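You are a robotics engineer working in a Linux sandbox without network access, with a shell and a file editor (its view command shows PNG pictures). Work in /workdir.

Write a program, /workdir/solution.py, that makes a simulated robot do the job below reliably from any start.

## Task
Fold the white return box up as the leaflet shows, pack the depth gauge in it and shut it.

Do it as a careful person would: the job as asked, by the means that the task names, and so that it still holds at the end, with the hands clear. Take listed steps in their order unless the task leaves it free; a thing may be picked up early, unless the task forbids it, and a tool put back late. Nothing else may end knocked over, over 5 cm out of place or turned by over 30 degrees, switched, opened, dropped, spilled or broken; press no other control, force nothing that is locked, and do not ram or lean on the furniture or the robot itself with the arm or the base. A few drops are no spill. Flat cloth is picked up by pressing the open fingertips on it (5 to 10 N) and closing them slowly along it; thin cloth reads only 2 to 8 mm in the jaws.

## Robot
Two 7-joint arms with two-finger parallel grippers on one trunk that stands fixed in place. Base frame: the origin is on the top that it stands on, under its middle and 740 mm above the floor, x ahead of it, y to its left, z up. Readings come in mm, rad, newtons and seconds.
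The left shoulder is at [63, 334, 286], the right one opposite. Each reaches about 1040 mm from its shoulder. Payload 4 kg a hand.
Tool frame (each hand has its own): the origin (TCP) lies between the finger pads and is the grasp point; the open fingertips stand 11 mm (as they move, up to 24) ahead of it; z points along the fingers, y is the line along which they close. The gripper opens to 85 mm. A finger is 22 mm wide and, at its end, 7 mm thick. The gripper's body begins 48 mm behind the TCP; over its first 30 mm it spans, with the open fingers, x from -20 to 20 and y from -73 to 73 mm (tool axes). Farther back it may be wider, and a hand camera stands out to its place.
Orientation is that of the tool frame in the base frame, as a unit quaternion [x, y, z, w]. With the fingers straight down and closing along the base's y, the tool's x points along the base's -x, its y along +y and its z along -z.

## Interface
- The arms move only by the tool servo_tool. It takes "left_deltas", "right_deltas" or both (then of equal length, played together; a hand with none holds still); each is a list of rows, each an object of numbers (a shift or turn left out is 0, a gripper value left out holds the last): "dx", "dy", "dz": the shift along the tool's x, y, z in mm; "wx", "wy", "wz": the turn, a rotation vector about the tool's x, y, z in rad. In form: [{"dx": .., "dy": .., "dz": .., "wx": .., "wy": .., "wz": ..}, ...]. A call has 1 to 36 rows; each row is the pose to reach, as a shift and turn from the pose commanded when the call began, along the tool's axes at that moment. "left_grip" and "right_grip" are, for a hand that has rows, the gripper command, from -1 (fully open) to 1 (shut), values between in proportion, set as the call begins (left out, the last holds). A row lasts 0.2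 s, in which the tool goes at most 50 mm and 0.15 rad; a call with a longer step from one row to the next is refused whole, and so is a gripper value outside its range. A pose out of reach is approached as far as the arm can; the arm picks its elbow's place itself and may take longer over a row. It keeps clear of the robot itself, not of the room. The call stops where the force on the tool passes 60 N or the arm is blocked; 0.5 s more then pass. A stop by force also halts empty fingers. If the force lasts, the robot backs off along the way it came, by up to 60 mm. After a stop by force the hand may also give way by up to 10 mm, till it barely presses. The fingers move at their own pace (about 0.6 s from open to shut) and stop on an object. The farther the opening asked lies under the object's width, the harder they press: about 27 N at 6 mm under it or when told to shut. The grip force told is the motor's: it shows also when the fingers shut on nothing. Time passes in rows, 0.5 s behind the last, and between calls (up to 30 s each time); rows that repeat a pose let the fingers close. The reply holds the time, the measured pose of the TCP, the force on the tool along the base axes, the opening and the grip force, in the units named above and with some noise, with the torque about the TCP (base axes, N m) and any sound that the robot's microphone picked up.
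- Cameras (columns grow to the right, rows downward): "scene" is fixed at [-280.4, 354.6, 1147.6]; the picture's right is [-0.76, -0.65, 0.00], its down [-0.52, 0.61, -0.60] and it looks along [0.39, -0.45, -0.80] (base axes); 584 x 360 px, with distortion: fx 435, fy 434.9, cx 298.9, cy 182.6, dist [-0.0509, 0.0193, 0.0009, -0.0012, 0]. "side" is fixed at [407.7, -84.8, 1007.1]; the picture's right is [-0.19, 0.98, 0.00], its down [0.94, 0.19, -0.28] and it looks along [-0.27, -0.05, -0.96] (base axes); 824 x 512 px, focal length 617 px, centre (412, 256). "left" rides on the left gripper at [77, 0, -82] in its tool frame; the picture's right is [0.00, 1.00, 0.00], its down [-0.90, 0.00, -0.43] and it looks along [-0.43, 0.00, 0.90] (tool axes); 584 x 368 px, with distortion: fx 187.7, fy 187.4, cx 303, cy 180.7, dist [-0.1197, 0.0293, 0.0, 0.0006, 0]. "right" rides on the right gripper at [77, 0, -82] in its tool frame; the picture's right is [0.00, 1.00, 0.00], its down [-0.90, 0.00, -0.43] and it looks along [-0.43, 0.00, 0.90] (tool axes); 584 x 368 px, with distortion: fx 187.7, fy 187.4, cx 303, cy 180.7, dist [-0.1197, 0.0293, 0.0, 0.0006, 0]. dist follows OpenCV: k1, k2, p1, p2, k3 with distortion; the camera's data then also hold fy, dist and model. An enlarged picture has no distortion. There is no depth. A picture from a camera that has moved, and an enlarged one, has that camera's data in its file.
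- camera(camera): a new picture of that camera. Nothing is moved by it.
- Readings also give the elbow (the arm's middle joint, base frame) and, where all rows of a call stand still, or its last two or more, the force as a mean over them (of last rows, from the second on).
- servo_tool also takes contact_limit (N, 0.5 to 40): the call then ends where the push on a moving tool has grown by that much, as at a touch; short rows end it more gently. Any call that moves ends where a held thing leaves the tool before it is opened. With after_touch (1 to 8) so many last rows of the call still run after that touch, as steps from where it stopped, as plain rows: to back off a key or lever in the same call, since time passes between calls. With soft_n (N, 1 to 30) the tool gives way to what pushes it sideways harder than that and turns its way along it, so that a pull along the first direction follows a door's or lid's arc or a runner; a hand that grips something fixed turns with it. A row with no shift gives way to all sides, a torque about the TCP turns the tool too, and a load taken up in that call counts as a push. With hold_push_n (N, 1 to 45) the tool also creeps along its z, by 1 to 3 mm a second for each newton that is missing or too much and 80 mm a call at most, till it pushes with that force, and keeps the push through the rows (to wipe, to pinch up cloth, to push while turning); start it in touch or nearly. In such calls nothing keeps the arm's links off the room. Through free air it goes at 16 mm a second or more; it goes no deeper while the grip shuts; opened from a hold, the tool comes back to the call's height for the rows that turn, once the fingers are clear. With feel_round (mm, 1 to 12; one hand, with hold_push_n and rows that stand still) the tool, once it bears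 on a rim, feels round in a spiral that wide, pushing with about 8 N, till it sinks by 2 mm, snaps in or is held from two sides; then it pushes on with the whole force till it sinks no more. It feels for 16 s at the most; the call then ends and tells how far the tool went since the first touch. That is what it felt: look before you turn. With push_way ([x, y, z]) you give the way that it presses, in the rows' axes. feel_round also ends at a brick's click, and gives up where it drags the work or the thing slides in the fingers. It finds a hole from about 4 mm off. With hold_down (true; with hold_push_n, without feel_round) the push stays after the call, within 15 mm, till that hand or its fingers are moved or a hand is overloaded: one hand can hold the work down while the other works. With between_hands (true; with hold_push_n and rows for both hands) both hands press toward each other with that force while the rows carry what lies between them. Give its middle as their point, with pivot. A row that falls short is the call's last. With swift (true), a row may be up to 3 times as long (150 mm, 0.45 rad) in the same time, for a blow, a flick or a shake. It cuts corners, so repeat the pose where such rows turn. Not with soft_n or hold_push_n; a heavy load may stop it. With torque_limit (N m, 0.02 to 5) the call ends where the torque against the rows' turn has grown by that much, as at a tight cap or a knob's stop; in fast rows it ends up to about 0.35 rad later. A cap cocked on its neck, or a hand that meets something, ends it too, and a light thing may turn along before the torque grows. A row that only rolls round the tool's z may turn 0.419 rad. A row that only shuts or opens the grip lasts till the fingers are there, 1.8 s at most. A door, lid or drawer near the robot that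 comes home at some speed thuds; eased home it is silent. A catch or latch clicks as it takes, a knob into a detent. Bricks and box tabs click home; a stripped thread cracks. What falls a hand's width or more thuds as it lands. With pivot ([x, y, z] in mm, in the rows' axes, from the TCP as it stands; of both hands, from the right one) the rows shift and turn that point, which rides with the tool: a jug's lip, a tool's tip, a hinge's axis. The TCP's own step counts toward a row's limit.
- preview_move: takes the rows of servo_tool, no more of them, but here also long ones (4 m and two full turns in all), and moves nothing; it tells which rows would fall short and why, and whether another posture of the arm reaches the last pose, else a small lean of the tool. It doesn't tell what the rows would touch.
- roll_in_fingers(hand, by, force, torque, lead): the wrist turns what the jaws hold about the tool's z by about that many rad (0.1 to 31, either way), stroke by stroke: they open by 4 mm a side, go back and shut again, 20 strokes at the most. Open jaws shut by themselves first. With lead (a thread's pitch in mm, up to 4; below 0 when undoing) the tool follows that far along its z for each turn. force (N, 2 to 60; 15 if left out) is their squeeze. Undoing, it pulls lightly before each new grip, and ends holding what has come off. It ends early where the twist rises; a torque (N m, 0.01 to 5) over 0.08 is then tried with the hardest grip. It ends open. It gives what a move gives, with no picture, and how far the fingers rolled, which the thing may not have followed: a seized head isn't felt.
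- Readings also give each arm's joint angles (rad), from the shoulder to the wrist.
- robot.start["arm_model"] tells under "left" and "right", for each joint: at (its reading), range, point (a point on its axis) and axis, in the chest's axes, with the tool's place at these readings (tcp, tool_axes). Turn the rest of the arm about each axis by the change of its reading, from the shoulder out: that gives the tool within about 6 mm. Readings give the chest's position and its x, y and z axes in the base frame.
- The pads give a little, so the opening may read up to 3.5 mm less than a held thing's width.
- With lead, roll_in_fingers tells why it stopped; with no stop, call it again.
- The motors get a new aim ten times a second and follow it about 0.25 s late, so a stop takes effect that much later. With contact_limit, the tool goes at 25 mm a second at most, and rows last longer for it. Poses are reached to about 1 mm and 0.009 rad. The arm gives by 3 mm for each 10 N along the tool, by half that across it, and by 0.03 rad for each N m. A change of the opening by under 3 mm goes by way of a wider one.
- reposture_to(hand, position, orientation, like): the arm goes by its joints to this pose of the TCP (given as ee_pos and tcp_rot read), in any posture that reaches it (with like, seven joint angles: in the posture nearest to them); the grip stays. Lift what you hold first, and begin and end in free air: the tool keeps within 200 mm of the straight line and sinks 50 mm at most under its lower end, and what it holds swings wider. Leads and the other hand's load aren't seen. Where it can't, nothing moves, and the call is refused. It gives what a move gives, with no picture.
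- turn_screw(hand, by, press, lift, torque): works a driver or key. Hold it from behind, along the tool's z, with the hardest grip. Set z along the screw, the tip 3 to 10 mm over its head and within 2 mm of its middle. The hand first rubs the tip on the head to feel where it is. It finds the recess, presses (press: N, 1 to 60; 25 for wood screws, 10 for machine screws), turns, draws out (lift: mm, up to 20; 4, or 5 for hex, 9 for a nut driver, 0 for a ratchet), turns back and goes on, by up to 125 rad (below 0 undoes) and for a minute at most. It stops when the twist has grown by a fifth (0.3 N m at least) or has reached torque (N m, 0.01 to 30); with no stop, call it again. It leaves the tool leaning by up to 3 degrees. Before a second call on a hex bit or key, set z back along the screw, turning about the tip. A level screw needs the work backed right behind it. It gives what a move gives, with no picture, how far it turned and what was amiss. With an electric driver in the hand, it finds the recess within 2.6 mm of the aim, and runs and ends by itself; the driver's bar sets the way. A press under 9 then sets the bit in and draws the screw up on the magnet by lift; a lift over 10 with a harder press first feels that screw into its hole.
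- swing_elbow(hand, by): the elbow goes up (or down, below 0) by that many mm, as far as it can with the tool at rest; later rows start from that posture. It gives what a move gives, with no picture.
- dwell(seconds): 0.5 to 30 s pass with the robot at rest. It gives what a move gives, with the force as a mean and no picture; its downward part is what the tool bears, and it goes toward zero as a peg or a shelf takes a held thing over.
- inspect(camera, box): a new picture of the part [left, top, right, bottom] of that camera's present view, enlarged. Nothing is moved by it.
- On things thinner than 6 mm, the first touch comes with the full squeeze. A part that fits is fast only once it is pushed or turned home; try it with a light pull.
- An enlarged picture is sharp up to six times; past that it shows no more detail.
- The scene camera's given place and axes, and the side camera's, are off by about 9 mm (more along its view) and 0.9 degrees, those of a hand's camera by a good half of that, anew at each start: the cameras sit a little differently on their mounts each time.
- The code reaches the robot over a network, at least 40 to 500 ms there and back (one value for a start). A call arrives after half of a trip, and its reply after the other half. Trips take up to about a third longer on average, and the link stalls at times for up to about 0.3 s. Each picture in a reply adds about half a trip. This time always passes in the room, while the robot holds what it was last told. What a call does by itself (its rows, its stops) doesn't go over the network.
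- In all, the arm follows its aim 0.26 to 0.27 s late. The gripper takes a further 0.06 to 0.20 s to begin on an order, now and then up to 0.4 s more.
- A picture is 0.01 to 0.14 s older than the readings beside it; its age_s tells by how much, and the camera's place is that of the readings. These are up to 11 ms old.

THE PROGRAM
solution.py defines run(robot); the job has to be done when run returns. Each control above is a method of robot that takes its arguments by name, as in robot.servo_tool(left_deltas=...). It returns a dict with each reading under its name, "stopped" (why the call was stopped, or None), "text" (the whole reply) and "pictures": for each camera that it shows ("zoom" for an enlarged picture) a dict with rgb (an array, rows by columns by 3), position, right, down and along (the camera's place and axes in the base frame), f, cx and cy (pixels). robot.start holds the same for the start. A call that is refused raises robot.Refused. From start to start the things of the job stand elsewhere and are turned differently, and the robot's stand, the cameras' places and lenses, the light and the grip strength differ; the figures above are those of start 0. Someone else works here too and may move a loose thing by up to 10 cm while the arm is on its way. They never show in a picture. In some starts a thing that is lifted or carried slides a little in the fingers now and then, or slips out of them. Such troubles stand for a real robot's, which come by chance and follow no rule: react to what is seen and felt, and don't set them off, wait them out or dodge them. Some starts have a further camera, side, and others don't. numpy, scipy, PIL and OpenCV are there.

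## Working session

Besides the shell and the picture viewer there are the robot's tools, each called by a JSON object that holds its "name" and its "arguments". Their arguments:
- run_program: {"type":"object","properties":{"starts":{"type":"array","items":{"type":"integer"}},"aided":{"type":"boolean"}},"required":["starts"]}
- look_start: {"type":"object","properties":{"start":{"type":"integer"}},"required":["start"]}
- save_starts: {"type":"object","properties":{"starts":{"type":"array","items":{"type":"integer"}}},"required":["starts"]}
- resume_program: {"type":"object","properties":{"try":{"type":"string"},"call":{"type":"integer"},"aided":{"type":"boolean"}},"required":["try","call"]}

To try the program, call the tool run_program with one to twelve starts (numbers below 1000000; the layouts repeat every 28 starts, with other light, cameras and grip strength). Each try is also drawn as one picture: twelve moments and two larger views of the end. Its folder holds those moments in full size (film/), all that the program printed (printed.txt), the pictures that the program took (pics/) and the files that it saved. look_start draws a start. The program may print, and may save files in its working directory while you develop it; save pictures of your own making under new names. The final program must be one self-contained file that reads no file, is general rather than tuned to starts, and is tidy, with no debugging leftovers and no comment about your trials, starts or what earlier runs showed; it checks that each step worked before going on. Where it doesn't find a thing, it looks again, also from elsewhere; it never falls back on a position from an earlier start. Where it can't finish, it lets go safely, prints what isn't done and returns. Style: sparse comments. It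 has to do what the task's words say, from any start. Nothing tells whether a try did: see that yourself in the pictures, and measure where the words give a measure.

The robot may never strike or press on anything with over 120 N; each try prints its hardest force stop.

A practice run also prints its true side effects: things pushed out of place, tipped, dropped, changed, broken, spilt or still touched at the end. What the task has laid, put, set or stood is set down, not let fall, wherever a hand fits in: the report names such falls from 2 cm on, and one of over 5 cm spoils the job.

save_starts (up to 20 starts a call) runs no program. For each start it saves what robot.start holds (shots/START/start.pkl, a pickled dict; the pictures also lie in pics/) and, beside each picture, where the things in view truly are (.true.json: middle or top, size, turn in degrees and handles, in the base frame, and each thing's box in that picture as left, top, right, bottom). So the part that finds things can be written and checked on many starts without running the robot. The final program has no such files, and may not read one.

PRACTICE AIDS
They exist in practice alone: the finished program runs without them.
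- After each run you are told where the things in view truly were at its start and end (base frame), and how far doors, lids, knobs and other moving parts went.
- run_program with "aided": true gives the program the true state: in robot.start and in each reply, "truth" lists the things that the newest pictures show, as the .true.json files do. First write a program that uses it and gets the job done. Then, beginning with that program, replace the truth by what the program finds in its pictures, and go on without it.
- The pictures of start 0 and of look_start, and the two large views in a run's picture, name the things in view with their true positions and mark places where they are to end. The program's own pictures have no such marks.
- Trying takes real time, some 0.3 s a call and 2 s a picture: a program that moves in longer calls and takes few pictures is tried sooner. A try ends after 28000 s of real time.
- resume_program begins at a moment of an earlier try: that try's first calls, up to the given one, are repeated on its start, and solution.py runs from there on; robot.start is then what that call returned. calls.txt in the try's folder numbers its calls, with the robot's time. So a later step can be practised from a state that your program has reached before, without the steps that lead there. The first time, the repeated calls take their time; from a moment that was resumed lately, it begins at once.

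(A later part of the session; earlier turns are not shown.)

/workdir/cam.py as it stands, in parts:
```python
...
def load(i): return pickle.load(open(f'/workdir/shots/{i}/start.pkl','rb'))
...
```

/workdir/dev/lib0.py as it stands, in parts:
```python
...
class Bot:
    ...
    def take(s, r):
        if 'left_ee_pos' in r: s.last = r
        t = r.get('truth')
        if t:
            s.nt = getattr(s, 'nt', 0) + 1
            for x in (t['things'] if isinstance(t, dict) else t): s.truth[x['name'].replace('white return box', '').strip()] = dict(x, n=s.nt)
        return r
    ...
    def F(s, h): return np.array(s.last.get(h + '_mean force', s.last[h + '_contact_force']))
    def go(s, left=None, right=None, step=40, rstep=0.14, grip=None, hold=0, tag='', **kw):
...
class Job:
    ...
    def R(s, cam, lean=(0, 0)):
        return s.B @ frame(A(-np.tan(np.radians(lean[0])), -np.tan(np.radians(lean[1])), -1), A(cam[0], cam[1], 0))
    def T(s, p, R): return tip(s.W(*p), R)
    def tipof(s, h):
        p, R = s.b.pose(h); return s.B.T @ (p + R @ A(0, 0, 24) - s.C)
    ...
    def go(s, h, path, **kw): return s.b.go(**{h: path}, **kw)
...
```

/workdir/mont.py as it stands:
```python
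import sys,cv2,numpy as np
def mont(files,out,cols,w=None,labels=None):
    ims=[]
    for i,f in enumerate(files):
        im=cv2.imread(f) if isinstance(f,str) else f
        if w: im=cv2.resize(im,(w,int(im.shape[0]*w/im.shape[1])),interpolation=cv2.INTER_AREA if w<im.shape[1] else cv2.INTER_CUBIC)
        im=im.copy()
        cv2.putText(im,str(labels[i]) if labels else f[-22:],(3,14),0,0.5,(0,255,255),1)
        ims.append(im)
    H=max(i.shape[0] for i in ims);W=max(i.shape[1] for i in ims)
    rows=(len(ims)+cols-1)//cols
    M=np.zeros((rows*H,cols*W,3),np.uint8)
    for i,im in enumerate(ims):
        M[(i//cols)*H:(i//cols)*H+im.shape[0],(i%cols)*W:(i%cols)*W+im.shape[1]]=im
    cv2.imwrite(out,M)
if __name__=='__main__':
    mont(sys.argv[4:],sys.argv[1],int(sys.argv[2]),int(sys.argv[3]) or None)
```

```bash
cd /workdir; for f in e7 e10 e11 e12 e13 e14 e15 e16; do echo "=== $f"; cat dev/$f.py; done
```

```text
=== e7
def run(robot):
    b = Bot(robot); j = Job(b, (295, -17), 89)
    b.go(left=(b.cmd['left'][0] + A(0, 0, 60), b.cmd['left'][1]), right=b.cmd['right'], hold=4, grip={'left': 0}); b.sync('left'); b.sync('right')
    for sx, h, g in ((-1, 'right', 'left'), (1, 'left', 'right')):
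        R = j.R((sx, 0))
        j.transit(h, j.T((sx * 150, 0, 90), R))
        j.hold(g, (-sx * 45, 0), j.R((-sx, 0), (-sx * 20, 0)), 32)
        P = j.lift(h, A(sx * 81.5, 0), (sx, 0), 39, R)
        push = lambda t, r=30: P(r * cs(t)[0] + 1.5 * cs(t)[1], 1.5 + r * cs(t)[1] - 1.5 * cs(t)[0])
        see = lambda: j.see('side')
        j.go(h, [push(t) for t in range(70, 161, 10)], step=6, hold=2, tag='push')
        b.take(robot.dwell(seconds=4))
        j.go(h, [push(t) for t in range(150, 69, -20)], hold=1)
        j.ear(h, sx, -1, R); j.ear(h, sx, 1, R); see()
    h = 'left'; R = j.R((0, -1))
    j.transit(h, j.T((0, -170, 90), R))
    j.hold('right', (0, 42), j.R((0, 1), (0, 15)), 32)
    def see(): j.see('scene', (0, -50, 20), 330)
    see()
    P = j.lift(h, A(0, -100.5), (0, -1), 42.5, R, n=13)
    see()
    push = lambda t, r=32: P(r * cs(t)[0] + 1.5 * cs(t)[1], 1.5 + r * cs(t)[1] - 1.5 * cs(t)[0])
    j.go(h, [push(t) for t in range(70, 131, 10)], step=6, hold=2, tag='push'); see()
    j.go(h, [push(t) for t in range(140, 151, 10)], step=6, hold=2, tag='push'); see()
    b.take(robot.dwell(seconds=3))
    j.go(h, [push(t) for t in range(140, 49, -15)], hold=2); see()
    P = j.lift(h, A(0, -61.5), (0, -1), 40.5, R)
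    see()
    j.go(h, [push(t, 30) for t in range(70, 96, 5)], step=6, hold=2, tag='push'); see()
    b.take(robot.dwell(seconds=3))
    j.go(h, [push(t, 30) for t in range(85, 29, -15)], hold=2); see()
=== e10
def run(robot):
    b = Bot(robot); j = Job(b, (293, -16), 88.6)
    h = 'left'; R = j.R((0, -1))
    def see(): j.see('scene', (0, -50, 20), 260)
    P = lambda r, z: j.T((0, -61.5 - r - 11, z), R)
    j.go(h, [P(80, 30), P(60, -30), P(30, -30)] + [P(33 * cs(t)[0] if t < 30 else 41 * cs(t)[0] - 1, 33 * cs(t)[1] - 2) for t in range(-20, 91, 10)], hold=2, tag='wall'); see()
    b.take(robot.dwell(seconds=3))
    j.go(h, [P(40, 30), P(60, 60)], hold=1); see()
    def D(y, z, w, a):
        R = j.R((1, 0), (0, -a)); c, n = cs(a)
        return tip(j.W(0, y + c * w / 2, z + n * w / 2), R, (0, 0, reach(w)))
    j.transit(h, D(-100, 25, 85, 30), grip={h: 85}, z=130)
    j.go(h, [D(-85, 28, 85, 30), D(-63, 36, 85, 30)], step=6, hold=2, tag='wall'); see()
    j.go(h, [D(-63, 36, 85, 35)], hold=1)
    for w in (68, 51, 34): j.go(h, D(-63, 36, w, 35), grip={h: w}, hold=1)
    see()
    j.go(h, D(-63, 36, 34, 15), rstep=.06, hold=2, tag='a15'); see()
    j.go(h, D(-63, 32, 34, 0), rstep=.06, hold=2, tag='a0'); see()
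    for z in (22, 12, 6): j.go(h, D(-63, z, 34, 0), step=3, hold=2, tag='z%d' % z); see()
    for w in (26, 18, 10, 0):
        j.go(h, D(-63, 6, max(w, 10), 0), grip={h: w}, hold=3, tag='sq%d' % w); print(b.last['left_finger_force'], end=''); see()
=== e11
def run(robot):
    b = Bot(robot); j = Job(b, (295, -14), 89)
    h = 'left'
    def see(): j.see('scene', (0, -50, 20), 220)
    base = set(robot.start)
    def say(): print(b.last['left_finger_force'], {k: v for k, v in b.last.items() if k not in base and 'mean' not in k}, end='')
    def D(y, z, w, a):
        R = j.R((1, 0), (0, -a)); c, n = cs(a)
        return tip(j.W(0, y + c * w / 2, z + n * w / 2), R, (0, 0, reach(w)))
    print(robot.start['time'], robot.start['left_opening'])
    for w in (26, 18, 10):
        j.go(h, D(-63, 6, max(w, 10), 0), grip={h: w}, hold=3, tag='sq%d' % w); say(); see()
    j.go(h, D(-63, 6, 30, 0), grip={h: 36}, hold=3, tag='open'); say(); see()
    j.go(h, D(-63, 6, 10, 0), grip={h: 0}, hold=8, tag='shut'); say(); see()
    print(b.last['text'][-500:])
    j.go(h, D(-63, -1, 10, 0), hold=3, tag='down'); say(); see()
    j.go(h, D(-68, 6, 20, 0), hold=3, grip={h: 36}, tag='open'); say(); see()
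    j.go(h, D(-68, 80, 20, 0), hold=3, tag='open'); say(); see()
=== e12
def run(robot):
    b = Bot(robot); j = Job(b, (296, -14), 89)
    b.go(right=(b.cmd['right'][0] + A(0, -40, 90), b.cmd['right'][1]), left=b.cmd['left'], hold=4); b.sync('left'); b.sync('right')
    def see(p=(0, 120, 20), c='side'): j.see(c, p, 420)
    j.transit('right', j.T((-130, 60, 100), j.R((-1, 0))))
    h = 'left'; R = j.R((1, 0))
    j.go(h, j.T((0, -58, 60), R), grip={h: 0}, hold=2)
    for z in (40, 36): j.go(h, j.T((0, -57, z), R), step=4, hold=2, tag='top'); see((0, 0, 20))
    j.go(h, j.T((0, -58, 60), R), hold=1); see((0, 0, 20))
    j.carry('left', (345, 0), 90); j.letgo('left'); see()
    for sx, h, g in ((-1, 'right', 'left'), (1, 'left', 'right')):
        R = j.R((sx, 0))
        j.transit(h, j.T((sx * 140, 140, 90), R))
        j.hold(g, (-sx * 42, 140), j.R((-sx, 0), (-sx * 15, 0)), 32)
        L = 28
        P = j.lift(h, A(sx * 77.2, 150), (sx, 0), L, R, upto=45); see()
        j.go(h, [j.fold(P, t, L) for t in range(50, 161, 10)], step=6, hold=2, tag='push'); see()
        b.take(robot.dwell(seconds=3))
        j.go(h, [j.fold(P, t, L) for t in range(150, 49, -20)], hold=1); see()
    j.transit('right', j.T((-130, 60, 100), j.R((-1, 0))))
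    j.carry('left', (270, 90), 180, cam=-1); see()
=== e13
def run(robot):
    b = Bot(robot); j = Job(b, (272, 89), 180)
    def see(p=(0, 90, 40), c='side'): j.see(c, p, 450)
    b.go(left=(b.cmd['left'][0] + A(0, 0, 80), b.cmd['left'][1]), right=b.cmd['right'], hold=4); b.sync('left'); b.sync('right')
    h, g = 'right', 'left'; R = j.R((0, 1))
    j.hold(g, (0, -15), j.R((0, -1), (-15, -20)), 25)
    def Wg(t, lift=0):
        c, n = cs(t); y, z = 145 - 61.5, 12 - 1.5 + lift
        return j.T((-77.2, 61.5 + y * c - z * n, 1.5 + y * n + z * c), j.R((0, 1), (0, 35 - t)))
    j.transit(h, Wg(0, 35), grip={h: 30}); j.go(h, Wg(0), hold=1); j.go(h, Wg(0), hold=3, grip={h: 0}, tag='grip'); see()
    j.go(h, [Wg(t) for t in range(5, 41, 5)], hold=2, tag='w40'); see()
    j.go(h, [Wg(t) for t in range(45, 61, 5)], hold=2, tag='w75'); see()
    b.take(robot.dwell(seconds=3))
    j.go(h, [Wg(t) for t in range(55, 29, -5)], hold=1); j.go(h, Wg(30), hold=2, grip={h: 30}); j.go(h, Wg(30, 50), hold=1); see()
    Rg = j.R((0, -1), (-20, -33))
    j.transit(g, j.T((0, -66, 60), Rg))
    j.go(g, j.T((0, -66, 35), Rg), step=5, hold=2, tag='hold'); print(j.tipof(g)); see()
    P = lambda t, m=25, d=0: j.T((0, 61.5 + 153.7 * cs(t)[0] + 11 + d, 1.5 + 153.7 * cs(t)[1] - m), R)
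    j.transit(h, P(28, d=15), z=190, grip={h: 0})
    j.go(h, [P(t) for t in range(28, 61, 4)], step=10, hold=2, tag='up'); see()
    j.go(h, [P(t) for t in range(65, 91, 5)], step=10, hold=2, tag='up'); see()
    Q = lambda t, rho, bw=90: j.T((0, 61.5 + 39.5 * cs(bw)[0] - rho * cs(t)[1] + 1.5 * cs(t)[0] + 11, 1.5 + 39.5 * cs(bw)[1] + rho * cs(t)[0] + 1.5 * cs(t)[1]), R)
    for ts, bw in (((10, 20), 90), ((30, 40), 90), ((50, 60), 86), ((65, 70), 80), ((75, 80), 80), ((85, 90), 82), ((92,), 92)):
        j.go(h, [Q(t, 86, bw) for t in ts], step=6, hold=2, tag='lid%d' % ts[-1]); see()
    b.take(robot.dwell(seconds=10))
    j.go(h, (b.cmd[h][0] + A(0, 0, 70), R), step=8, hold=2, tag='off'); see()
    j.go(g, (b.cmd[g][0] + A(30, 30, 50), Rg), hold=2, tag='off'); see()
=== e14
def run(robot):
    b = Bot(robot); j = Job(b, (272, 92), 180)
    def see(p=(0, -10, 40), c='side'): j.see(c, p, 300)
    h, g = 'right', 'left'; R = j.R((0, 1))
    Rg = j.R((0, -1), (-20, -33))
    b.cmd[g] = j.T((0, -66, 35), Rg)
    j.go(g, [j.T((0, -68, 46), Rg), j.T((0, -76, 53), Rg)], step=5, hold=1)
    Q = lambda t, rho, bw=90: j.T((0, 61.5 + 39.5 * cs(bw)[0] - rho * cs(t)[1] + 1.5 * cs(t)[0] + 11, 1.5 + 39.5 * cs(bw)[1] + rho * cs(t)[0] + 1.5 * cs(t)[1]), R)
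    j.go(h, [Q(t, 80) for t in (65, 70, 73)], step=4, hold=2, tag='lid73'); see()
    j.go(g, [j.T((0, -54, 53), Rg)], step=4, hold=2, tag='tuck'); print(j.tipof(g), end=''); see()
    for ts in ((77,), (81,)):
        j.go(h, [Q(t, 80) for t in ts], step=4, hold=2, tag='lid%d' % ts[-1]); print(j.Fb(g), end=''); see()
        if j.Fb(h)[2] > 12: return
    j.go(g, [j.T((0, -80, 56), Rg)], step=5, hold=2, tag='away'); see()
    for ts in ((86,), (90,), (93,)):
        j.go(h, [Q(t, 80) for t in ts], step=4, hold=2, tag='lid%d' % ts[-1]); see()
    b.take(robot.dwell(seconds=10))
    j.go(h, (b.cmd[h][0] + A(0, 0, 70), R), step=8, hold=2, tag='off'); see()
    b.take(robot.dwell(seconds=10)); see()
=== e15
def run(robot):
    b = Bot(robot); j = Job(b, (296, -14), 89)
    b.go(right=(b.cmd['right'][0] + A(0, -40, 90), b.cmd['right'][1]), left=b.cmd['left'], hold=4); b.sync('left'); b.sync('right')
    def see(p=(0, 90, 30), c='side', z=420): j.see(c, p, z)
    j.transit('right', j.T((-130, 60, 100), j.R((-1, 0))))
    j.carry('left', (345, 0), 90); j.letgo('left'); see()
    for sx, h, g in ((-1, 'right', 'left'), (1, 'left', 'right')):
        R = j.R((sx, 0))
        j.transit(h, j.T((sx * 140, 140, 90), R))
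        j.hold(g, (-sx * 42, 150), j.R((-sx, 0), (-sx * 15, 0)), 32)
        L = 30.5
        P = j.lift(h, A(sx * 77.2, 150), (sx, 0), L, R, upto=45)
        j.go(h, [j.fold(P, t, L) for t in range(50, 121, 10)], step=6, hold=2)
        b.take(robot.dwell(seconds=1))
        j.go(h, [j.fold(P, t, L) for t in range(110, 49, -20)], hold=1); see()
    j.transit('right', j.T((-130, 60, 100), j.R((-1, 0))))
    j.carry('left', (272, 90), 180, cam=-1); j.letgo('left'); see()
    h, g = 'right', 'left'; R = j.R((0, 1))
    j.transit(h, j.T((0, 275, 90), R))
    j.hold(g, (0, 128), j.R((0, -1), (0, -20)), 32)
    L = 31
    P = j.lift(h, A(0, 213.7), (0, 1), L, R, upto=45)
    j.go(h, [j.fold(P, t, L) for t in range(50, 131, 10)], step=6, hold=2)
    b.take(robot.dwell(seconds=1))
    j.go(h, [j.fold(P, t, L) for t in range(110, 49, -20)], hold=1); see()
    j.hold(g, (0, -15), j.R((0, -1), (-15, -20)), 25)
    def Wg(t, lift=0):
        c, n = cs(t); y, z = 150 - 61.5, 12 - 1.5 + lift
        return j.T((-78, 61.5 + y * c - z * n, 1.5 + y * n + z * c), j.R((0, 1), (0, 35 - t)))
    j.transit(h, Wg(0, 35), grip={h: 40}); j.go(h, Wg(0), hold=1); j.go(h, Wg(0), hold=3, grip={h: 0}, tag='grip')
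    j.go(h, [Wg(t) for t in range(5, 61, 5)], hold=2, tag='w60'); see()
    b.take(robot.dwell(seconds=3))
    j.go(h, [Wg(t) for t in range(55, 29, -5)], hold=1); j.go(h, Wg(30), hold=2, grip={h: 40}); j.go(h, Wg(30, 50), hold=1); see()
    Rg = j.R((0, -1), (-20, -33))
    j.transit(g, j.T((0, -66, 60), Rg))
    j.go(g, j.T((0, -66, 35), Rg), step=5, hold=2, tag='hold')
    P = lambda t, m=25, d=0: j.T((0, 61.5 + 153.7 * cs(t)[0] + 11 + d, 1.5 + 153.7 * cs(t)[1] - m), R)
    j.transit(h, P(28, d=15), z=190, grip={h: 0})
    j.go(h, [P(t) for t in range(28, 91, 4)], step=10, hold=2, tag='up'); see()
    Q = lambda t, rho, bw=90: j.T((0, 61.5 + 39.5 * cs(bw)[0] - rho * cs(t)[1] + 1.5 * cs(t)[0] + 11, 1.5 + 39.5 * cs(bw)[1] + rho * cs(t)[0] + 1.5 * cs(t)[1]), R)
    for ts in ((10, 20), (30, 40), (50, 58)):
        j.go(h, [Q(t, 84) for t in ts], step=6, hold=2, tag='lid%d' % ts[-1]); see((0, 0, 50), z=300)
        if j.Fb(h)[2] > 10: return
=== e16
def run(robot):
    b = Bot(robot); j = Job(b, (272, 89), 180)
    def ang():
        b.zoom('side', j.W(0, 200, 20), 200, 'f'); return b.truth['lid flap']['now']
    h = 'right'; R = j.R((0, 1))
    T = lambda y, z: j.T((0, 213.7 + y, z), R)
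    def back(t, hold=1):
        j.transit(h, T(-22, 24), z=70)
        j.go(h, [T(25 * cs(a)[0] - 1.5 * cs(a)[1] - 11, 1.5 + 25 * cs(a)[1] + 1.5 * cs(a)[0]) for a in np.linspace(100, t, 10)], hold=3)
        if hold > 1: b.take(robot.dwell(seconds=hold))
        a = ang(); f = j.Fb(h)
        j.go(h, [T(25 * cs(a)[0] - 1.5 * cs(a)[1] - 11, 1.5 + 25 * cs(a)[1] + 1.5 * cs(a)[0]) for a in np.linspace(t, 110, 8)], hold=3)
        print('back to', a, f, 'rest', ang())
    def fwd(ts, hold=1):
        j.transit(h, T(45, 15), z=70)
        j.go(h, [T(30 * cs(50)[0] + 11, 18), T(30 * cs(70)[0] + 11, 23)])
        for t in ts:
            j.go(h, [T(25 * cs(a)[0] + 1.5 * cs(a)[1] + 11, 1.5 + 25 * cs(a)[1] - 1.5 * cs(a)[0]) for a in (t - 15, t)], step=4, hold=2)
            b.take(robot.dwell(seconds=hold)); f = j.Fb(h); a = ang()
            print('  at', a, f, 'M %.0f' % (25 * (f[1] * cs(a)[1] - f[2] * cs(a)[0])))
        j.go(h, [T(25 * cs(a)[0] + 1.5 * cs(a)[1] + 11, 1.5 + 25 * cs(a)[1] - 1.5 * cs(a)[0]) for a in np.linspace(t, 80, 5)] + [T(40, 22)], hold=3)
        print('fwd rest', ang())
    fwd((110, 130, 150))
    back(45); back(20); back(0, 10)
    fwd((92,), 10)
    fwd((110, 130, 150))
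    for k in range(2): back(0); fwd((92, 150))
```

```bash
cd /workdir; cat shots/27/pics/000_scene.true.json | head -c 7000; echo; ls runs/030_start27 runs/028_start27 runs/028_start27/pics | head -80; ls v | tail -50
```

```text
{"time_s": 0.0, "things": [{"name": "white return box", "centre": [241.0, -110.0, 2.0], "size": [163.0, 123.0, 3.0], "yaw": 81.0, "tilt": 0, "foot_top_z": [0.0, 3.0], "box": [302, 216, 351, 251]}, {"name": "depth gauge", "centre": [244.0, 254.0, 10.0], "size": [92.0, 52.0, 19.0], "yaw": 22.0, "tilt": 0, "foot_top_z": [0.0, 19.0], "box": [334, 175, 358, 186]}, {"name": "white return box inside", "top": [240.0, -110.0, 3.0], "size": [136.0, 86.0], "yaw": 81.0}, {"name": "white return box inner wall", "centre": [366.0, -131.0, 2.0], "handles": [[377.0, -132.0, 2.0]], "moves": "turns", "axis": [-0.16, -0.99, 0.0], "pivot": [347.0, -127.0, 2.0], "now": -0.0, "shut_open": [90.0, 0.0], "box": [349, 228, 373, 257]}, {"name": "white return box wall top", "centre": [344.0, -127.0, 2.0], "moves": "turns", "axis": [-0.16, -0.99, 0.0], "pivot": [341.0, -126.0, 2.0], "now": -0.0, "shut_open": [90.0, 0.0], "box": [348, 227, 364, 254]}, {"name": "white return box left front ear", "centre": [306.0, -223.0, 2.0], "handles": [[326.0, -218.0, 2.0]], "moves": "turns", "axis": [-0.16, -0.99, 0.0], "pivot": [282.0, -220.0, 2.0], "now": -0.0, "shut_open": [90.0, 0.0], "box": [332, 251, 349, 260]}, {"name": "white return box front wall", "centre": [321.0, -123.0, 2.0], "moves": "turns", "axis": [-0.16, -0.99, 0.0], "pivot": [302.0, -120.0, 2.0], "now": -0.0, "shut_open": [90.0, 0.0], "box": [336, 224, 362, 254]}, {"name": "white return box right front ear", "centre": [339.0, -24.0, 2.0], "handles": [[356.0, -31.0, 2.0]], "moves": "turns", "axis": [-0.16, -0.99, 0.0],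 "pivot": [315.0, -19.0, 2.0], "now": -0.0, "shut_open": [90.0, 0.0], "box": [351, 219, 366, 227]}, {"name": "white return box left side", "centre": [225.0, -210.0, 2.0], "moves": "turns", "axis": [-0.99, 0.16, 0.0], "pivot": [228.0, -191.0, 2.0], "now": 0.0, "shut_open": [90.0, 0.0], "box": [298, 242, 335, 258]}, {"name": "white return box right side", "centre": [257.0, -10.0, 2.0], "moves": "turns", "axis": [0.99, -0.16, 0.0], "pivot": [254.0, -30.0, 2.0], "now": 0.0, "shut_open": [90.0, 0.0], "box": [321, 211, 355, 224]}]}
runs/028_start27:
calls.txt
film
film.png
pics
printed.txt
solution.py
z01_b.png
z02_b.png

runs/028_start27/pics:
266_zoom.json
266_zoom.png
268_side.json
268_side.png
269_zoom.json
269_zoom.png
271_zoom.json
271_zoom.png

runs/030_start27:
calls.txt
film
film.png
pics
printed.txt
solution.py
z01_b.png
z02_b.png
z03_b.png
z04_b.png
z05_b.png
z06_b.png
z07_b.png
z08_b.png
z09_b.png
z10_b.png
z11_b.png
a.png
b.png
```

```bash
cd /workdir; for r in 027 028 029 030 031; do echo "== $r"; cat runs/${r}_start27/printed.txt | cut -c1-230; done
```

```text
== 027
press   t=357.2 | l err[-0.1 -1.5  9.7] 0.2d F[-0.4  1.7 22.6] o0.0  
grip    t=363.4 | r err[-0.5 -0.3  0.7] 0.4d F[-2.2  0.4  0.3] o3.2  
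    fw=89 iw=92 lbe=82 llw=90 ls=89 lid flap=89 rbe=82 rfe=90 rlw=90 rs=89 wt=87 [272.0, 91.0, 2.0] 180.0 0
w40     t=366.2 | r err[ 0.4 -2.1 -0. ] 0.4d F[ 0.  -2.8 -1. ] o2.6  
    bw=36 lid=5 [272.0, 91.0, 1.0] -180.0 0
w75     t=368.1 | r err[ 0.1 -2.5  0.6] 0.3d F[ 1.3 -2.2 -0.6] o3.2  
    bw=55 lbe=86 rbe=86 [272.0, 91.0, 2.0] -180.0 0
    bw=26 lbe=82 lid=0 rbe=82 [272.0, 91.0, 1.0] -180.0 0
hold    t=381.2 | l err[0.4 0.8 4.2] 0.6d F[ 1.6 -0.  12.4] o0.0  
[ -0.4 -66.6  39.4]
     [272.0, 91.0, 2.0] -180.0 1
    bw=53 lbe=86 lid=8 rbe=86 [272.0, 91.0, 2.0] -180.0 1
    bw=83 lbe=89 rbe=89 [272.0, 91.0, 3.0] -180.0 2
lid20   t=394.5 | r err[ 1.1  1.  -0.1] 0.2d F[ 0.1 -1.3  1.1] o0.0  
    bw=91 lid=18 [272.0, 91.0, 3.0] -180.0 1
lid40   t=396.8 | r err[ 1.5 -0.3  0.3] 0.2d F[-0.2 -0.9  1. ] o0.0  
    lid=38 [272.0, 91.0, 3.0] -180.0 1
lid60   t=399.1 | r err[ 1.1 -0.1 -0.2] 0.2d F[ 0.4 -0.4  1.2] o0.0  
    lid=58 [272.0, 91.0, 2.0] -180.0 0
lid70   t=401.0 | r err[ 1.1 -0.   0.4] 0.2d F[ 0.9 -0.2  1. ] o0.0  
    lid=67 [272.0, 91.0, 2.0] -180.0 0
lid80   t=402.9 | r err[ 1.5 -1.7  6.4] 0.4d F[-1.9 -8.6 16.4] o0.0  
    iw=90 lid=73 wt=89 [272.0, 91.0, 2.0] -180.0 0
lid90   t=404.8 | r err[ 1.2 -3.5 20.5] 0.6d F[ -3.9 -21.6  44.5] o0.0  
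    iw=85 lbe=109 lid flap=92 rbe=109 wt=94 [272.0, 92.0, 1.0] -180.0 0
TEXT ['stops so far: 1, the hardest at 62 N', 'stopped in row 4 (right hand): the force on the tool passed its limit at 62 N (the readings are from after the stop); the commanded pose is now the measured one']
lid92   t=406.1 | r err[ 1.8 -8.3 24.2] 0.8d F[ -4.9 -31.2  53. ] o0.0 stopped in row 4 (right hand): the force on the tool passed  
    lbe=94 lid flap=90 rbe=94 [273.0, 94.0, 2.0] -179.0 0
TEXT ['stops so far: 1, the hardest at 62 N']
off     t=419.6 | r err[ 0.2 -0.2 -0.9] 0.2d F[ 0.2 -0.3 -0.1] o0.0  
    bw=51 lbe=86 lid=42 rbe=86 [273.0, 94.0, 2.0] -179.0 0
TEXT ['stops so far: 1, the hardest at 62 N']
off     t=421.1 | l err[ 0.4 -0.8  1.3] 0.3d F[0.2 0.4 0.8] o0.0  
     [273.0, 94.0, 2.0] -179.0 0
== 028
guide   t=401.1 | l err[-0.1  1.2  1. ] 0.1d F[-0.2 -0.3  0. ] o0.0  
[  0.1 -58.2  47.1]
    bw=91 fw=89 iw=92 lbe=90 lfe=90 llw=90 ls=89 lid=58 lid flap=89 rbe=90 rlw=90 rs=89 wt=87 [272.0, 92.0, 2.0] -180.0 0
lid70   t=403.4 | r err[ 0.7 -1.7  6. ] 0.4d F[-0.2 -6.5 12.3] o0.0  
[ 0.3 -4.5 -0.2]    lid=64 lid flap=86 [272.0, 93.0, 2.0] -180.0 0
== 029
lid73   t=403.6 | r err[-0.4 -0.1  1.2] 0.5d F[0.4 0.1 1.6] o0.0  
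    bw=91 fw=89 iw=92 lbe=90 lfe=90 llw=90 ls=89 lid=71 lid flap=89 rbe=90 rlw=90 rs=89 wt=87 [272.0, 94.0, 2.0] -180.0 0
tuck    t=405.8 | l err[-0.2  0.4 -0.1] 0.1d F[-0.2  1.6  0. ] o0.0  
[  0.2 -54.4  52.9]    lid flap=112 [272.0, 93.0, 2.0] -180.0 0
lid77   t=407.2 | r err[ 0.5 -1.   2.6] 0.5d F[-0.8 -2.7  4.4] o0.0  
[ 0.  -2.9 -1.4]    lid=74 lid flap=117 [272.0, 94.0, 2.0] -180.0 0
lid81   t=408.8 | r err[ 0.6 -0.7  4.5] 0.4d F[-0.5 -5.   9. ] o0.0  
[-0.5 -4.5 -5.6]    lid=76 lid flap=126 [273.0, 95.0, 2.0] -180.0 0
away    t=411.1 | l err[ 0.1  0.2 -0.2] 0.1d F[0.3 0.1 0. ] o0.0  
    lid=79 lid flap=96 [272.0, 95.0, 2.0] -180.0 0
lid86   t=412.6 | r err[0.7 0.1 0.9] 0.5d F[ 0.1 -0.1  0.8] o0.0  
    lid=84 lid flap=95 [273.0, 96.0, 2.0] -180.0 0
lid90   t=414.1 | r err[-0.1 -0.3  0.4] 0.5d F[0.1 0.1 0.9] o0.0  
    lid=89 lid flap=91 [273.0, 96.0, 2.0] -180.0 0
lid93   t=415.6 | r err[-0.3 -0.1  0.9] 0.5d F[ 0.1 -0.1  2.8] o0.0  
    lid=92 lid flap=89 [273.0, 96.0, 2.0] -180.0 0
off     t=429.0 | r err[0.4 0.3 0.1] 0.5d F[ 0.2 -0.5  0.5] o0.0  
    bw=64 lbe=87 lid=63 rbe=87 [274.0, 142.0, 2.0] -180.0 0
     [274.0, 142.0, 2.0] -180.0 0
== 030
carry   t=226.4 | l err[ 0.8 -1.1  1.4] 0.1d F[ 0.1 -0.1 -0.3] o9.5  
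    fw=89 iw=95 lbe=82 lfe=90 ls=88 rbe=82 rs=90 wt=84 [346.0, -3.0, 2.0] 90.0 0
press   t=237.7 | l err[-0.3 -0.3 11.1] 0.5d F[-0.8  1.4 31.6] o0.1  
   edge 30.3 r 20.8 z 0.1 [-14.1  -0.8   0.7] [-14.2   0.5   1.2] [-11.9   0.9   3. ]
    llw=62 [346.0, -3.0, 2.0] 90.0 0
press   t=265.6 | r err[ 0.3  1.4 10.3] 0.5d F[ 0.5 -3.2 32.4] o0.0  
   edge 31.5 r 21.7 z 0.0 [15.3 -5.2  7.4] [15.5 -0.8 -0.1] [15.2 -2.4  3.9]
    rlw=64 [344.0, -1.0, 2.0] 91.0 0
carry   t=302.7 | l err[0.1 0.3 1.4] 0.2d F[-0.  -0.2  0.5] o9.8  
    rfe=90 [273.0, 90.0, 2.0] 180.0 0
press   t=314.7 | l err[ 0.6 -1.1 10.4] 0.6d F[-3.5  3.8 30.4] o0.0  
   edge 30.7 r 20.6 z 0.0 [-0.7 16.2  6.4] [-0.2 16.2  2.4] [-1.6  9.2  2.3]
    lid flap=70 [274.0, 90.0, 2.0] 180.0 0
press   t=341.2 | l err[ 0.6 -0.4 10.1] 0.4d F[-0.9 -2.8 25.2] o0.0  
grip    t=347.3 | r err[-1.3  1.1  0.9] 0.3d F[-1.2  0.6  2.1] o3.2  
w60     t=350.7 | r err[-0.1  0.4 -0. ] 0.3d F[-1.8  0.9 -5.9] o3.2  
    bw=56 lbe=86 llw=89 lid=4 rbe=86 [275.0, 91.0, 2.0] -180.0 0
    bw=25 lbe=82 llw=62 lid=-1 rbe=82 [275.0, 91.0, 1.0] -180.0 0
hold    t=364.8 | l err[0.3 0.5 4.8] 0.8d F[ 1.3  1.2 13.4] o0.0  
    bw=80 lbe=88 lid=9 rbe=89 [275.0, 92.0, 3.0] -180.0 1
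lid20   t=377.5 | r err[ 0.  -1.1  0.3] 0.2d F[-0.7 -0.9  0.8] o0.0  
    bw=91 lbe=90 lid=18 [275.0, 92.0, 2.0] -180.0 1
lid40   t=379.8 | r err[-0.8 -0.   0.1] 0.2d F[ 0.5 -1.3  1.1] o0.0  
    lid=38 [275.0, 92.0, 2.0] -180.0 1
lid58   t=381.9 | r err[ 0.1 -3.3  9.9] 0.4d F[ -2.3 -15.4  25.3] o0.0  
    lbe=106 llw=54 lid=48 rbe=106 rlw=60 [275.0, 92.0, 3.0] -180.0 2
== 031
  at 106.0 [-0.5  1.1  0.2] M 28
  at 126.6 [-0.9  0.9  1.3] M 37
  at 146.1 [1.1 1.1 1.8] M 53
fwd rest 89.1
back to 44.3 [ 0.4 -1.6  0.6] rest 69.6
back to 17.9 [ 0.6 -0.6  1.2] rest 45.8
back to 0.1 [-0.2  1.8  3.8] rest 23.2
  at 23.2 [0.1 0.  0.1] M -2
fwd rest 23.2
  at 23.2 [-0.1  0.1  0.1] M -0
  at 23.2 [-0.1  0.1 -0. ] M 2
  at 23.2 [-0.2  0.1  0. ] M 1
fwd rest 23.2
back to 4.1 [-0.5 -0.1  0.7] rest 23.2
  at 23.2 [-0.1 -0.   0.1] M -3
  at 23.2 [-0.2  0.2  0. ] M 1
fwd rest 23.2
back to 0.0 [ 0.4 -0.9  3.3] rest 23.1
  at 23.1 [-0.1 -0.   0. ] M -0
  at 23.1 [ 0.2  0.1 -0.1] M 3
fwd rest 23.1
```

```bash
cd /workdir; tail -32 runs/029_start27/calls.txt | cut -c1-150; python3 - <<'E'
import json,glob
for f in sorted(glob.glob('shots/*/pics/000_side.true.json'))[:3]:
    for t in json.load(open(f))['things']:
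        print(t['name'], t.get('shut_open'), t.get('handles'), {k:v for k,v in t.items() if k not in ('name','centre','handles','moves','axis','pivot','now','shut_open','box','size','yaw','tilt','foot_top_z','top')})
    print()
E
```

```text
208 388.7 s inspect
209 392.2 s servo_tool
210 392.2 s inspect
211 394.5 s servo_tool
212 394.5 s inspect
213 396.8 s servo_tool
214 396.9 s inspect
215 399.1 s servo_tool
216 399.1 s inspect
217 401.2 s servo_tool
218 403.6 s servo_tool
219 403.6 s camera
220 403.7 s inspect
221 405.8 s servo_tool
222 405.8 s inspect
223 407.2 s servo_tool
224 407.3 s inspect
225 408.8 s servo_tool
226 408.8 s inspect
227 411.1 s servo_tool
228 411.1 s inspect
229 412.6 s servo_tool
230 412.6 s inspect
231 414.1 s servo_tool
232 414.1 s inspect
233 415.6 s servo_tool
234 415.6 s inspect
235 426.3 s dwell
236 429.0 s servo_tool
237 429.1 s inspect
238 439.7 s dwell
239 439.8 s inspect
white return box None None {}
depth gauge None None {}
white return box inside None None {}
white return box right front ear [90.0, 0.0] [[318.0, -97.0, 2.0]] {}
white return box right side [90.0, 0.0] None {}
white return box inner wall [90.0, 0.0] [[315.0, -200.0, 2.0]] {}
white return box wall top [90.0, 0.0] None {}
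white return box front wall [90.0, 0.0] None {}
white return box right back ear [90.0, 0.0] [[137.0, -19.0, 2.0]] {}
white return box left front ear [90.0, 0.0] [[244.0, -271.0, 2.0]] {}
white return box back wall [90.0, 0.0] None {}
white return box left side [90.0, 0.0] None {}
white return box right lid wing [90.0, 0.0] [[73.0, 12.0, 2.0]] {}
white return box lid [90.0, 0.0] None {}
white return box left back ear [90.0, 0.0] [[63.0, -193.0, 2.0]] {}

white return box None None {}
depth gauge None None {}
white return box inside None None {}
white return box inner wall [90.0, 0.0] [[318.0, -72.0, 2.0]] {}
white return box wall top [90.0, 0.0] None {}
white return box front wall [90.0, 0.0] None {}
white return box right front ear [90.0, 0.0] [[319.0, 31.0, 2.0]] {}
white return box left front ear [90.0, 0.0] [[250.0, -145.0, 2.0]] {}
white return box right side [90.0, 0.0] None {}
white return box left side [90.0, 0.0] None {}
white return box back wall [90.0, 0.0] None {}
white return box right back ear [90.0, 0.0] [[135.0, 103.0, 2.0]] {}

white return box None None {}
depth gauge None None {}
white return box inside None None {}
white return box inner wall [90.0, 0.0] [[404.0, -192.0, 2.0]] {}
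white return box wall top [90.0, 0.0] None {}
white return box left front ear [90.0, 0.0] [[327.0, -255.0, 2.0]] {}
white return box front wall [90.0, 0.0] None {}
white return box right front ear [90.0, 0.0] [[418.0, -89.0, 2.0]] {}
white return box right side [90.0, 0.0] None {}
white return box left side [90.0, 0.0] None {}
white return box right back ear [90.0, 0.0] [[245.0, 6.0, 2.0]] {}
white return box left back ear [90.0, 0.0] [[154.0, -160.0, 2.0]] {}
white return box back wall [90.0, 0.0] None {}
```

View /workdir/runs/029_start27/film.png

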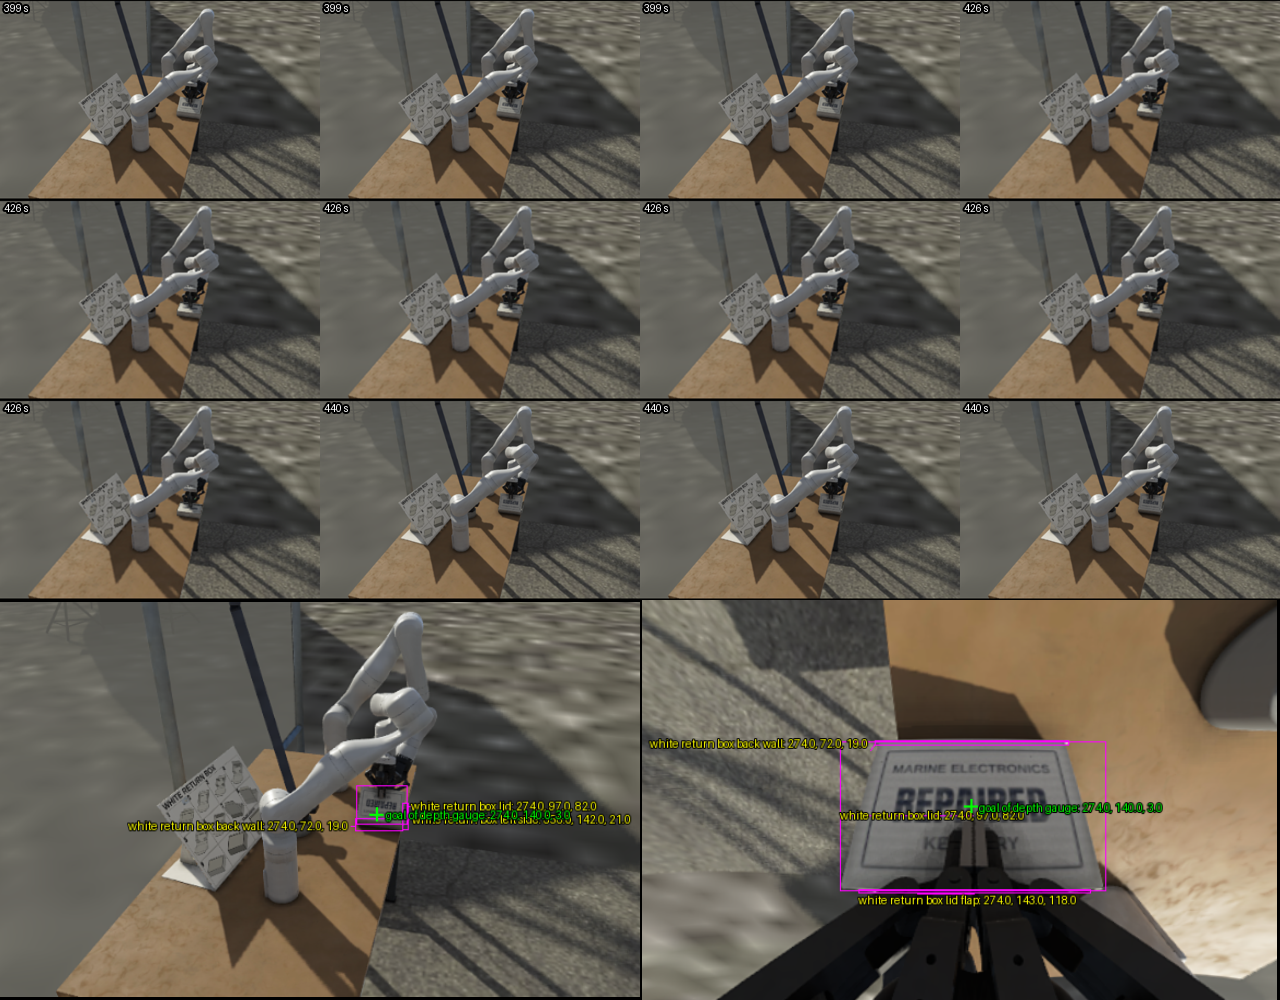

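```bash
cd /workdir; cat > dev/e17.py <<'E'
def run(robot):
    b = Bot(robot); j = Job(b, (273, 96), 180)
    def see(p=(0, -10, 40), c='side'): j.see(c, p, 300)
    h, g = 'right', 'left'; R = j.R((0, 1))
    see(); print(j.tipof(h))
    p = j.tipof(h)
    j.go(h, j.T((p[0], p[1], 47), R), step=2, hold=3, grip={h: 0}); see()
    for k in range(6):
        b.take(robot.dwell(seconds=25)); print(b.last['time'], j.tipof(h), np.round(b.F(h), 2).tolist(), b.last.get('heard'))
    j.go(h, j.T((p[0], p[1], 38), R), step=2, hold=3, tag='press'); see()
    b.take(robot.dwell(seconds=20))
    for z in (47, 55, 70):
        j.go(h, j.T((p[0], p[1], z), R), step=2, hold=3); b.take(robot.dwell(seconds=5)); print(z, j.tipof(h), np.round(b.F(h), 2).tolist()); see()
    j.go(h, [j.T((p[0], 40, 100), R), j.T((p[0], 100, 120), R), j.T((p[0], 150, 140), R)], step=10, hold=3); see()
E
cat dev/lib0.py dev/e17.py > solution.py
```

```text
(no output)
```

{"name": "resume_program", "arguments": {"try": "029_start27", "call": 234, "aided": true}}

```text
start 27: the program ran to its end; ended at 623 s after 24 calls; force stops 0; side effects: none; picture: runs/032_start27/film.png
truly, at the start (base frame, mm): white return box middle [241.0, -110.0, 2.0], turned 81.0 degrees; depth gauge middle [244.0, 254.0, 10.0], turned 22.0 degrees; white return box inside top [240.0, -110.0, 3.0], turned 81.0 degrees; white return box inner wall middle [366.0, -131.0, 2.0], turned to -0.0 degrees (shut 90.0, open 0.0); white return box wall top middle [344.0, -127.0, 2.0], turned to -0.0 degrees (shut 90.0, open 0.0); white return box left front ear middle [306.0, -223.0, 2.0], turned to -0.0 degrees (shut 90.0, open 0.0); white return box front wall middle [321.0, -123.0, 2.0], turned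 to -0.0 degrees (shut 90.0, open 0.0); white return box right front ear middle [339.0, -24.0, 2.0], turned to -0.0 degrees (shut 90.0, open 0.0); white return box left side middle [225.0, -210.0, 2.0], turned to 0.0 degrees (shut 90.0, open 0.0); white return box right side middle [257.0, -10.0, 2.0], turned to 0.0 degrees (shut 90.0, open 0.0)
truly, at the end (base frame, mm): white return box middle [273.0, 108.0, 2.0], turned -180.0 degrees; depth gauge middle [244.0, 254.0, 10.0], turned 22.0 degrees; white return box wall top middle [273.0, 166.0, 41.0], turned to 87.2 degrees (shut 90.0, open 0.0); white return box front wall middle [273.0, 170.0, 21.0], turned to 89.2 degrees (shut 90.0, open 0.0); white return box inner wall middle [273.0, 163.0, 22.0], turned to 91.8 degrees (shut 90.0, open 0.0); white return box left side middle [355.0, 108.0, 21.0], turned to 89.6 degrees (shut 90.0, open 0.0); white return box lid middle [273.0, 43.0, 86.0], turned to 57.8 degrees (shut 90.0, open 0.0); white return box lid flap middle [273.0, 77.0, 133.0], turned to 89.2 degrees (shut 90.0, open 0.0); white return box right side middle [191.0, 108.0, 21.0], turned to 89.6 degrees (shut 90.0, open 0.0); white return box left lid wing middle [350.0, 57.0, 83.0], turned to 90.0 degrees (shut 90.0, open 0.0); white return box right lid wing middle [196.0, 57.0, 83.0], turned to 89.4 degrees (shut 90.0, open 0.0); white return box left back ear middle [333.0, 48.0, 21.0], turned to 86.4 degrees (shut 90.0, open 0.0); white return box right back ear middle [214.0, 48.0, 21.0], turned to 86.4 degrees (shut 90.0, open 0.0); white return box back wall middle [273.0, 34.0, 17.0], turned to 52.8 degrees (shut 90.0, open 0.0)
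truly, parts that move: white return box inner wall turns from 90 (shut) to 0 (open) degrees: -0 at the start, -0 to 92.2 on the way, 91.8 at the end; white return box wall top turns from 90 (shut) to 0 (open) degrees: -0 at the start, -0 to 87.2 on the way, 87.2 at the end; white return box left front ear turns from 90 (shut) to 0 (open) degrees: -0 at the start, -0 to -0 on the way, -0 at the end; white return box front wall turns from 90 (shut) to 0 (open) degrees: -0 at the start, -0 to 89.2 on the way, 89.2 at the end; white return box right front ear turns from 90 (shut) to 0 (open) degrees: -0 at the start, -0 to -0 on the way, -0 at the end; white return box left side turns from 90 (shut) to 0 (open) degrees: 0 at the start, 0 to 89.7 on the way, 89.6 at the end; white return box right side turns from 90 (shut) to 0 (open) degrees: 0 at the start, 0 to 89.7 on the way, 89.6 at the end; white return box lid turns from 90 (shut) to 0 (open) degrees: 58.5 at the start, 57.8 to 95.4 on the way, 57.8 at the end
    bw=91 fw=89 iw=92 lbe=90 llw=90 ls=89 lid=92 lid flap=89 rbe=90 rlw=90 rs=89 wt=87 [273.0, 96.0, 2.0] -180.0 0
[ 0.3 -7.3 39.3]
    bw=88 lid=89 [273.0, 96.0, 2.0] -180.0 0
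443.5 [ 0.3 -7.4 46.4] [-0.14, -0.01, 0.8] None
469.1 [ 0.3 -7.4 46.4] [-0.01, 0.02, 0.86] None
494.6 [ 0.3 -7.4 46.4] [0.02, 0.01, 0.82] None
520.2 [ 0.3 -7.4 46.4] [-0.01, -0.01, 0.78] None
545.7 [ 0.3 -7.4 46.4] [0.05, -0.04, 0.86] None
571.2 [ 0.3 -7.4 46.4] [0.01, -0.02, 0.81] None
press   t=573.4 | r err[0.1 0.6 1.2] 0.4d F[-0.5  0.8  2.9] o0.0  
    lid=95 [273.0, 96.0, 2.0] -180.0 0
47 [ 0.3 -7.2 46.3] [-0.34, 0.17, 0.83]
    lid=90 [273.0, 96.0, 2.0] -180.0 0
55 [ 0.1 -7.2 55. ] [0.44, 0.08, 0.67]
    bw=86 lid=85 [273.0, 96.0, 2.0] -180.0 0
70 [ 0.5 -6.6 69.5] [-0.27, 0.08, 0.62]
    lid=77 [273.0, 98.0, 2.0] -180.0 0
    bw=53 lbe=86 lid=58 rbe=86 [273.0, 108.0, 2.0] -180.0 0
```

```bash
cd /workdir; tail -14 runs/030_start27/calls.txt | cut -c1-150; python3 mont.py a.png 2 640 runs/030_start27/z09_b.png runs/030_start27/z10_b.png runs/030_start27/z11_b.png runs/030_start27/z05_b.png
```

```text
182 358.7 s servo_tool
183 359.9 s servo_tool
184 360.0 s inspect
185 362.6 s servo_tool
186 364.8 s servo_tool
187 367.6 s servo_tool
188 375.0 s servo_tool
189 375.0 s inspect
190 377.5 s servo_tool
191 377.5 s inspect
192 379.8 s servo_tool
193 379.9 s inspect
194 381.9 s servo_tool
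195 382.0 s inspect
```

View /workdir/v/a.png

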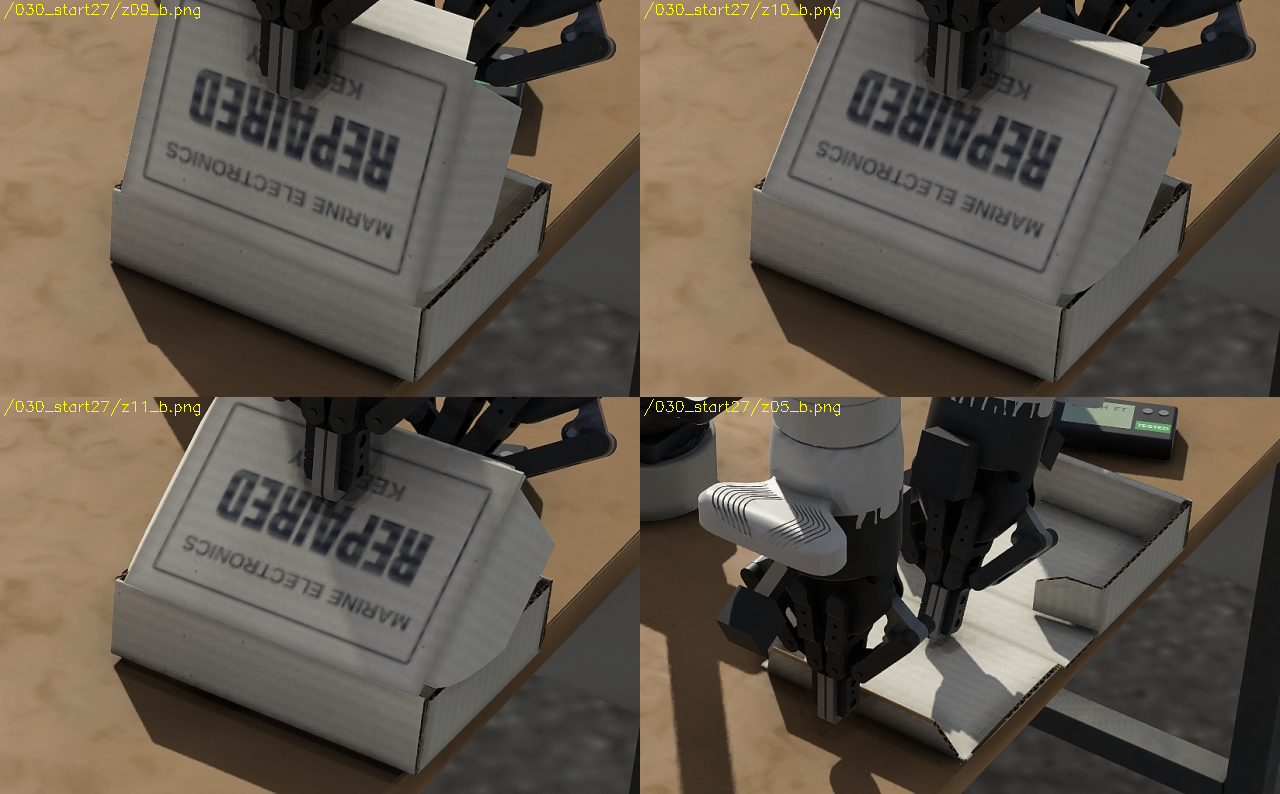

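```bash
cd /workdir; cat mont.py; ls -la a.png v/; mv a.png v/a.png
```

```text
import sys,cv2,numpy as np
def mont(files,out,cols,w=None,labels=None):
    ims=[]
    for i,f in enumerate(files):
        im=cv2.imread(f) if isinstance(f,str) else f
        if w: im=cv2.resize(im,(w,int(im.shape[0]*w/im.shape[1])),interpolation=cv2.INTER_AREA if w<im.shape[1] else cv2.INTER_CUBIC)
        im=im.copy()
        cv2.putText(im,str(labels[i]) if labels else f[-22:],(3,14),0,0.5,(0,255,255),1)
        ims.append(im)
    H=max(i.shape[0] for i in ims);W=max(i.shape[1] for i in ims)
    rows=(len(ims)+cols-1)//cols
    M=np.zeros((rows*H,cols*W,3),np.uint8)
    for i,im in enumerate(ims):
        M[(i//cols)*H:(i//cols)*H+im.shape[0],(i%cols)*W:(i%cols)*W+im.shape[1]]=im
    cv2.imwrite(out,M)
if __name__=='__main__':
    mont(sys.argv[4:],sys.argv[1],int(sys.argv[2]),int(sys.argv[3]) or None)
-rw-r--r-- 1 agent agent 1220325 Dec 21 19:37 a.png

v/:
total 2232
drwxr-xr-x 2 agent agent    4096 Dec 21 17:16 .
drwxr-xr-x 8 agent agent    4096 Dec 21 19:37 ..
-rw-r--r-- 1 agent agent  916563 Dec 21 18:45 a.png
-rw-r--r-- 1 agent agent 1358736 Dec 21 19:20 b.png
```

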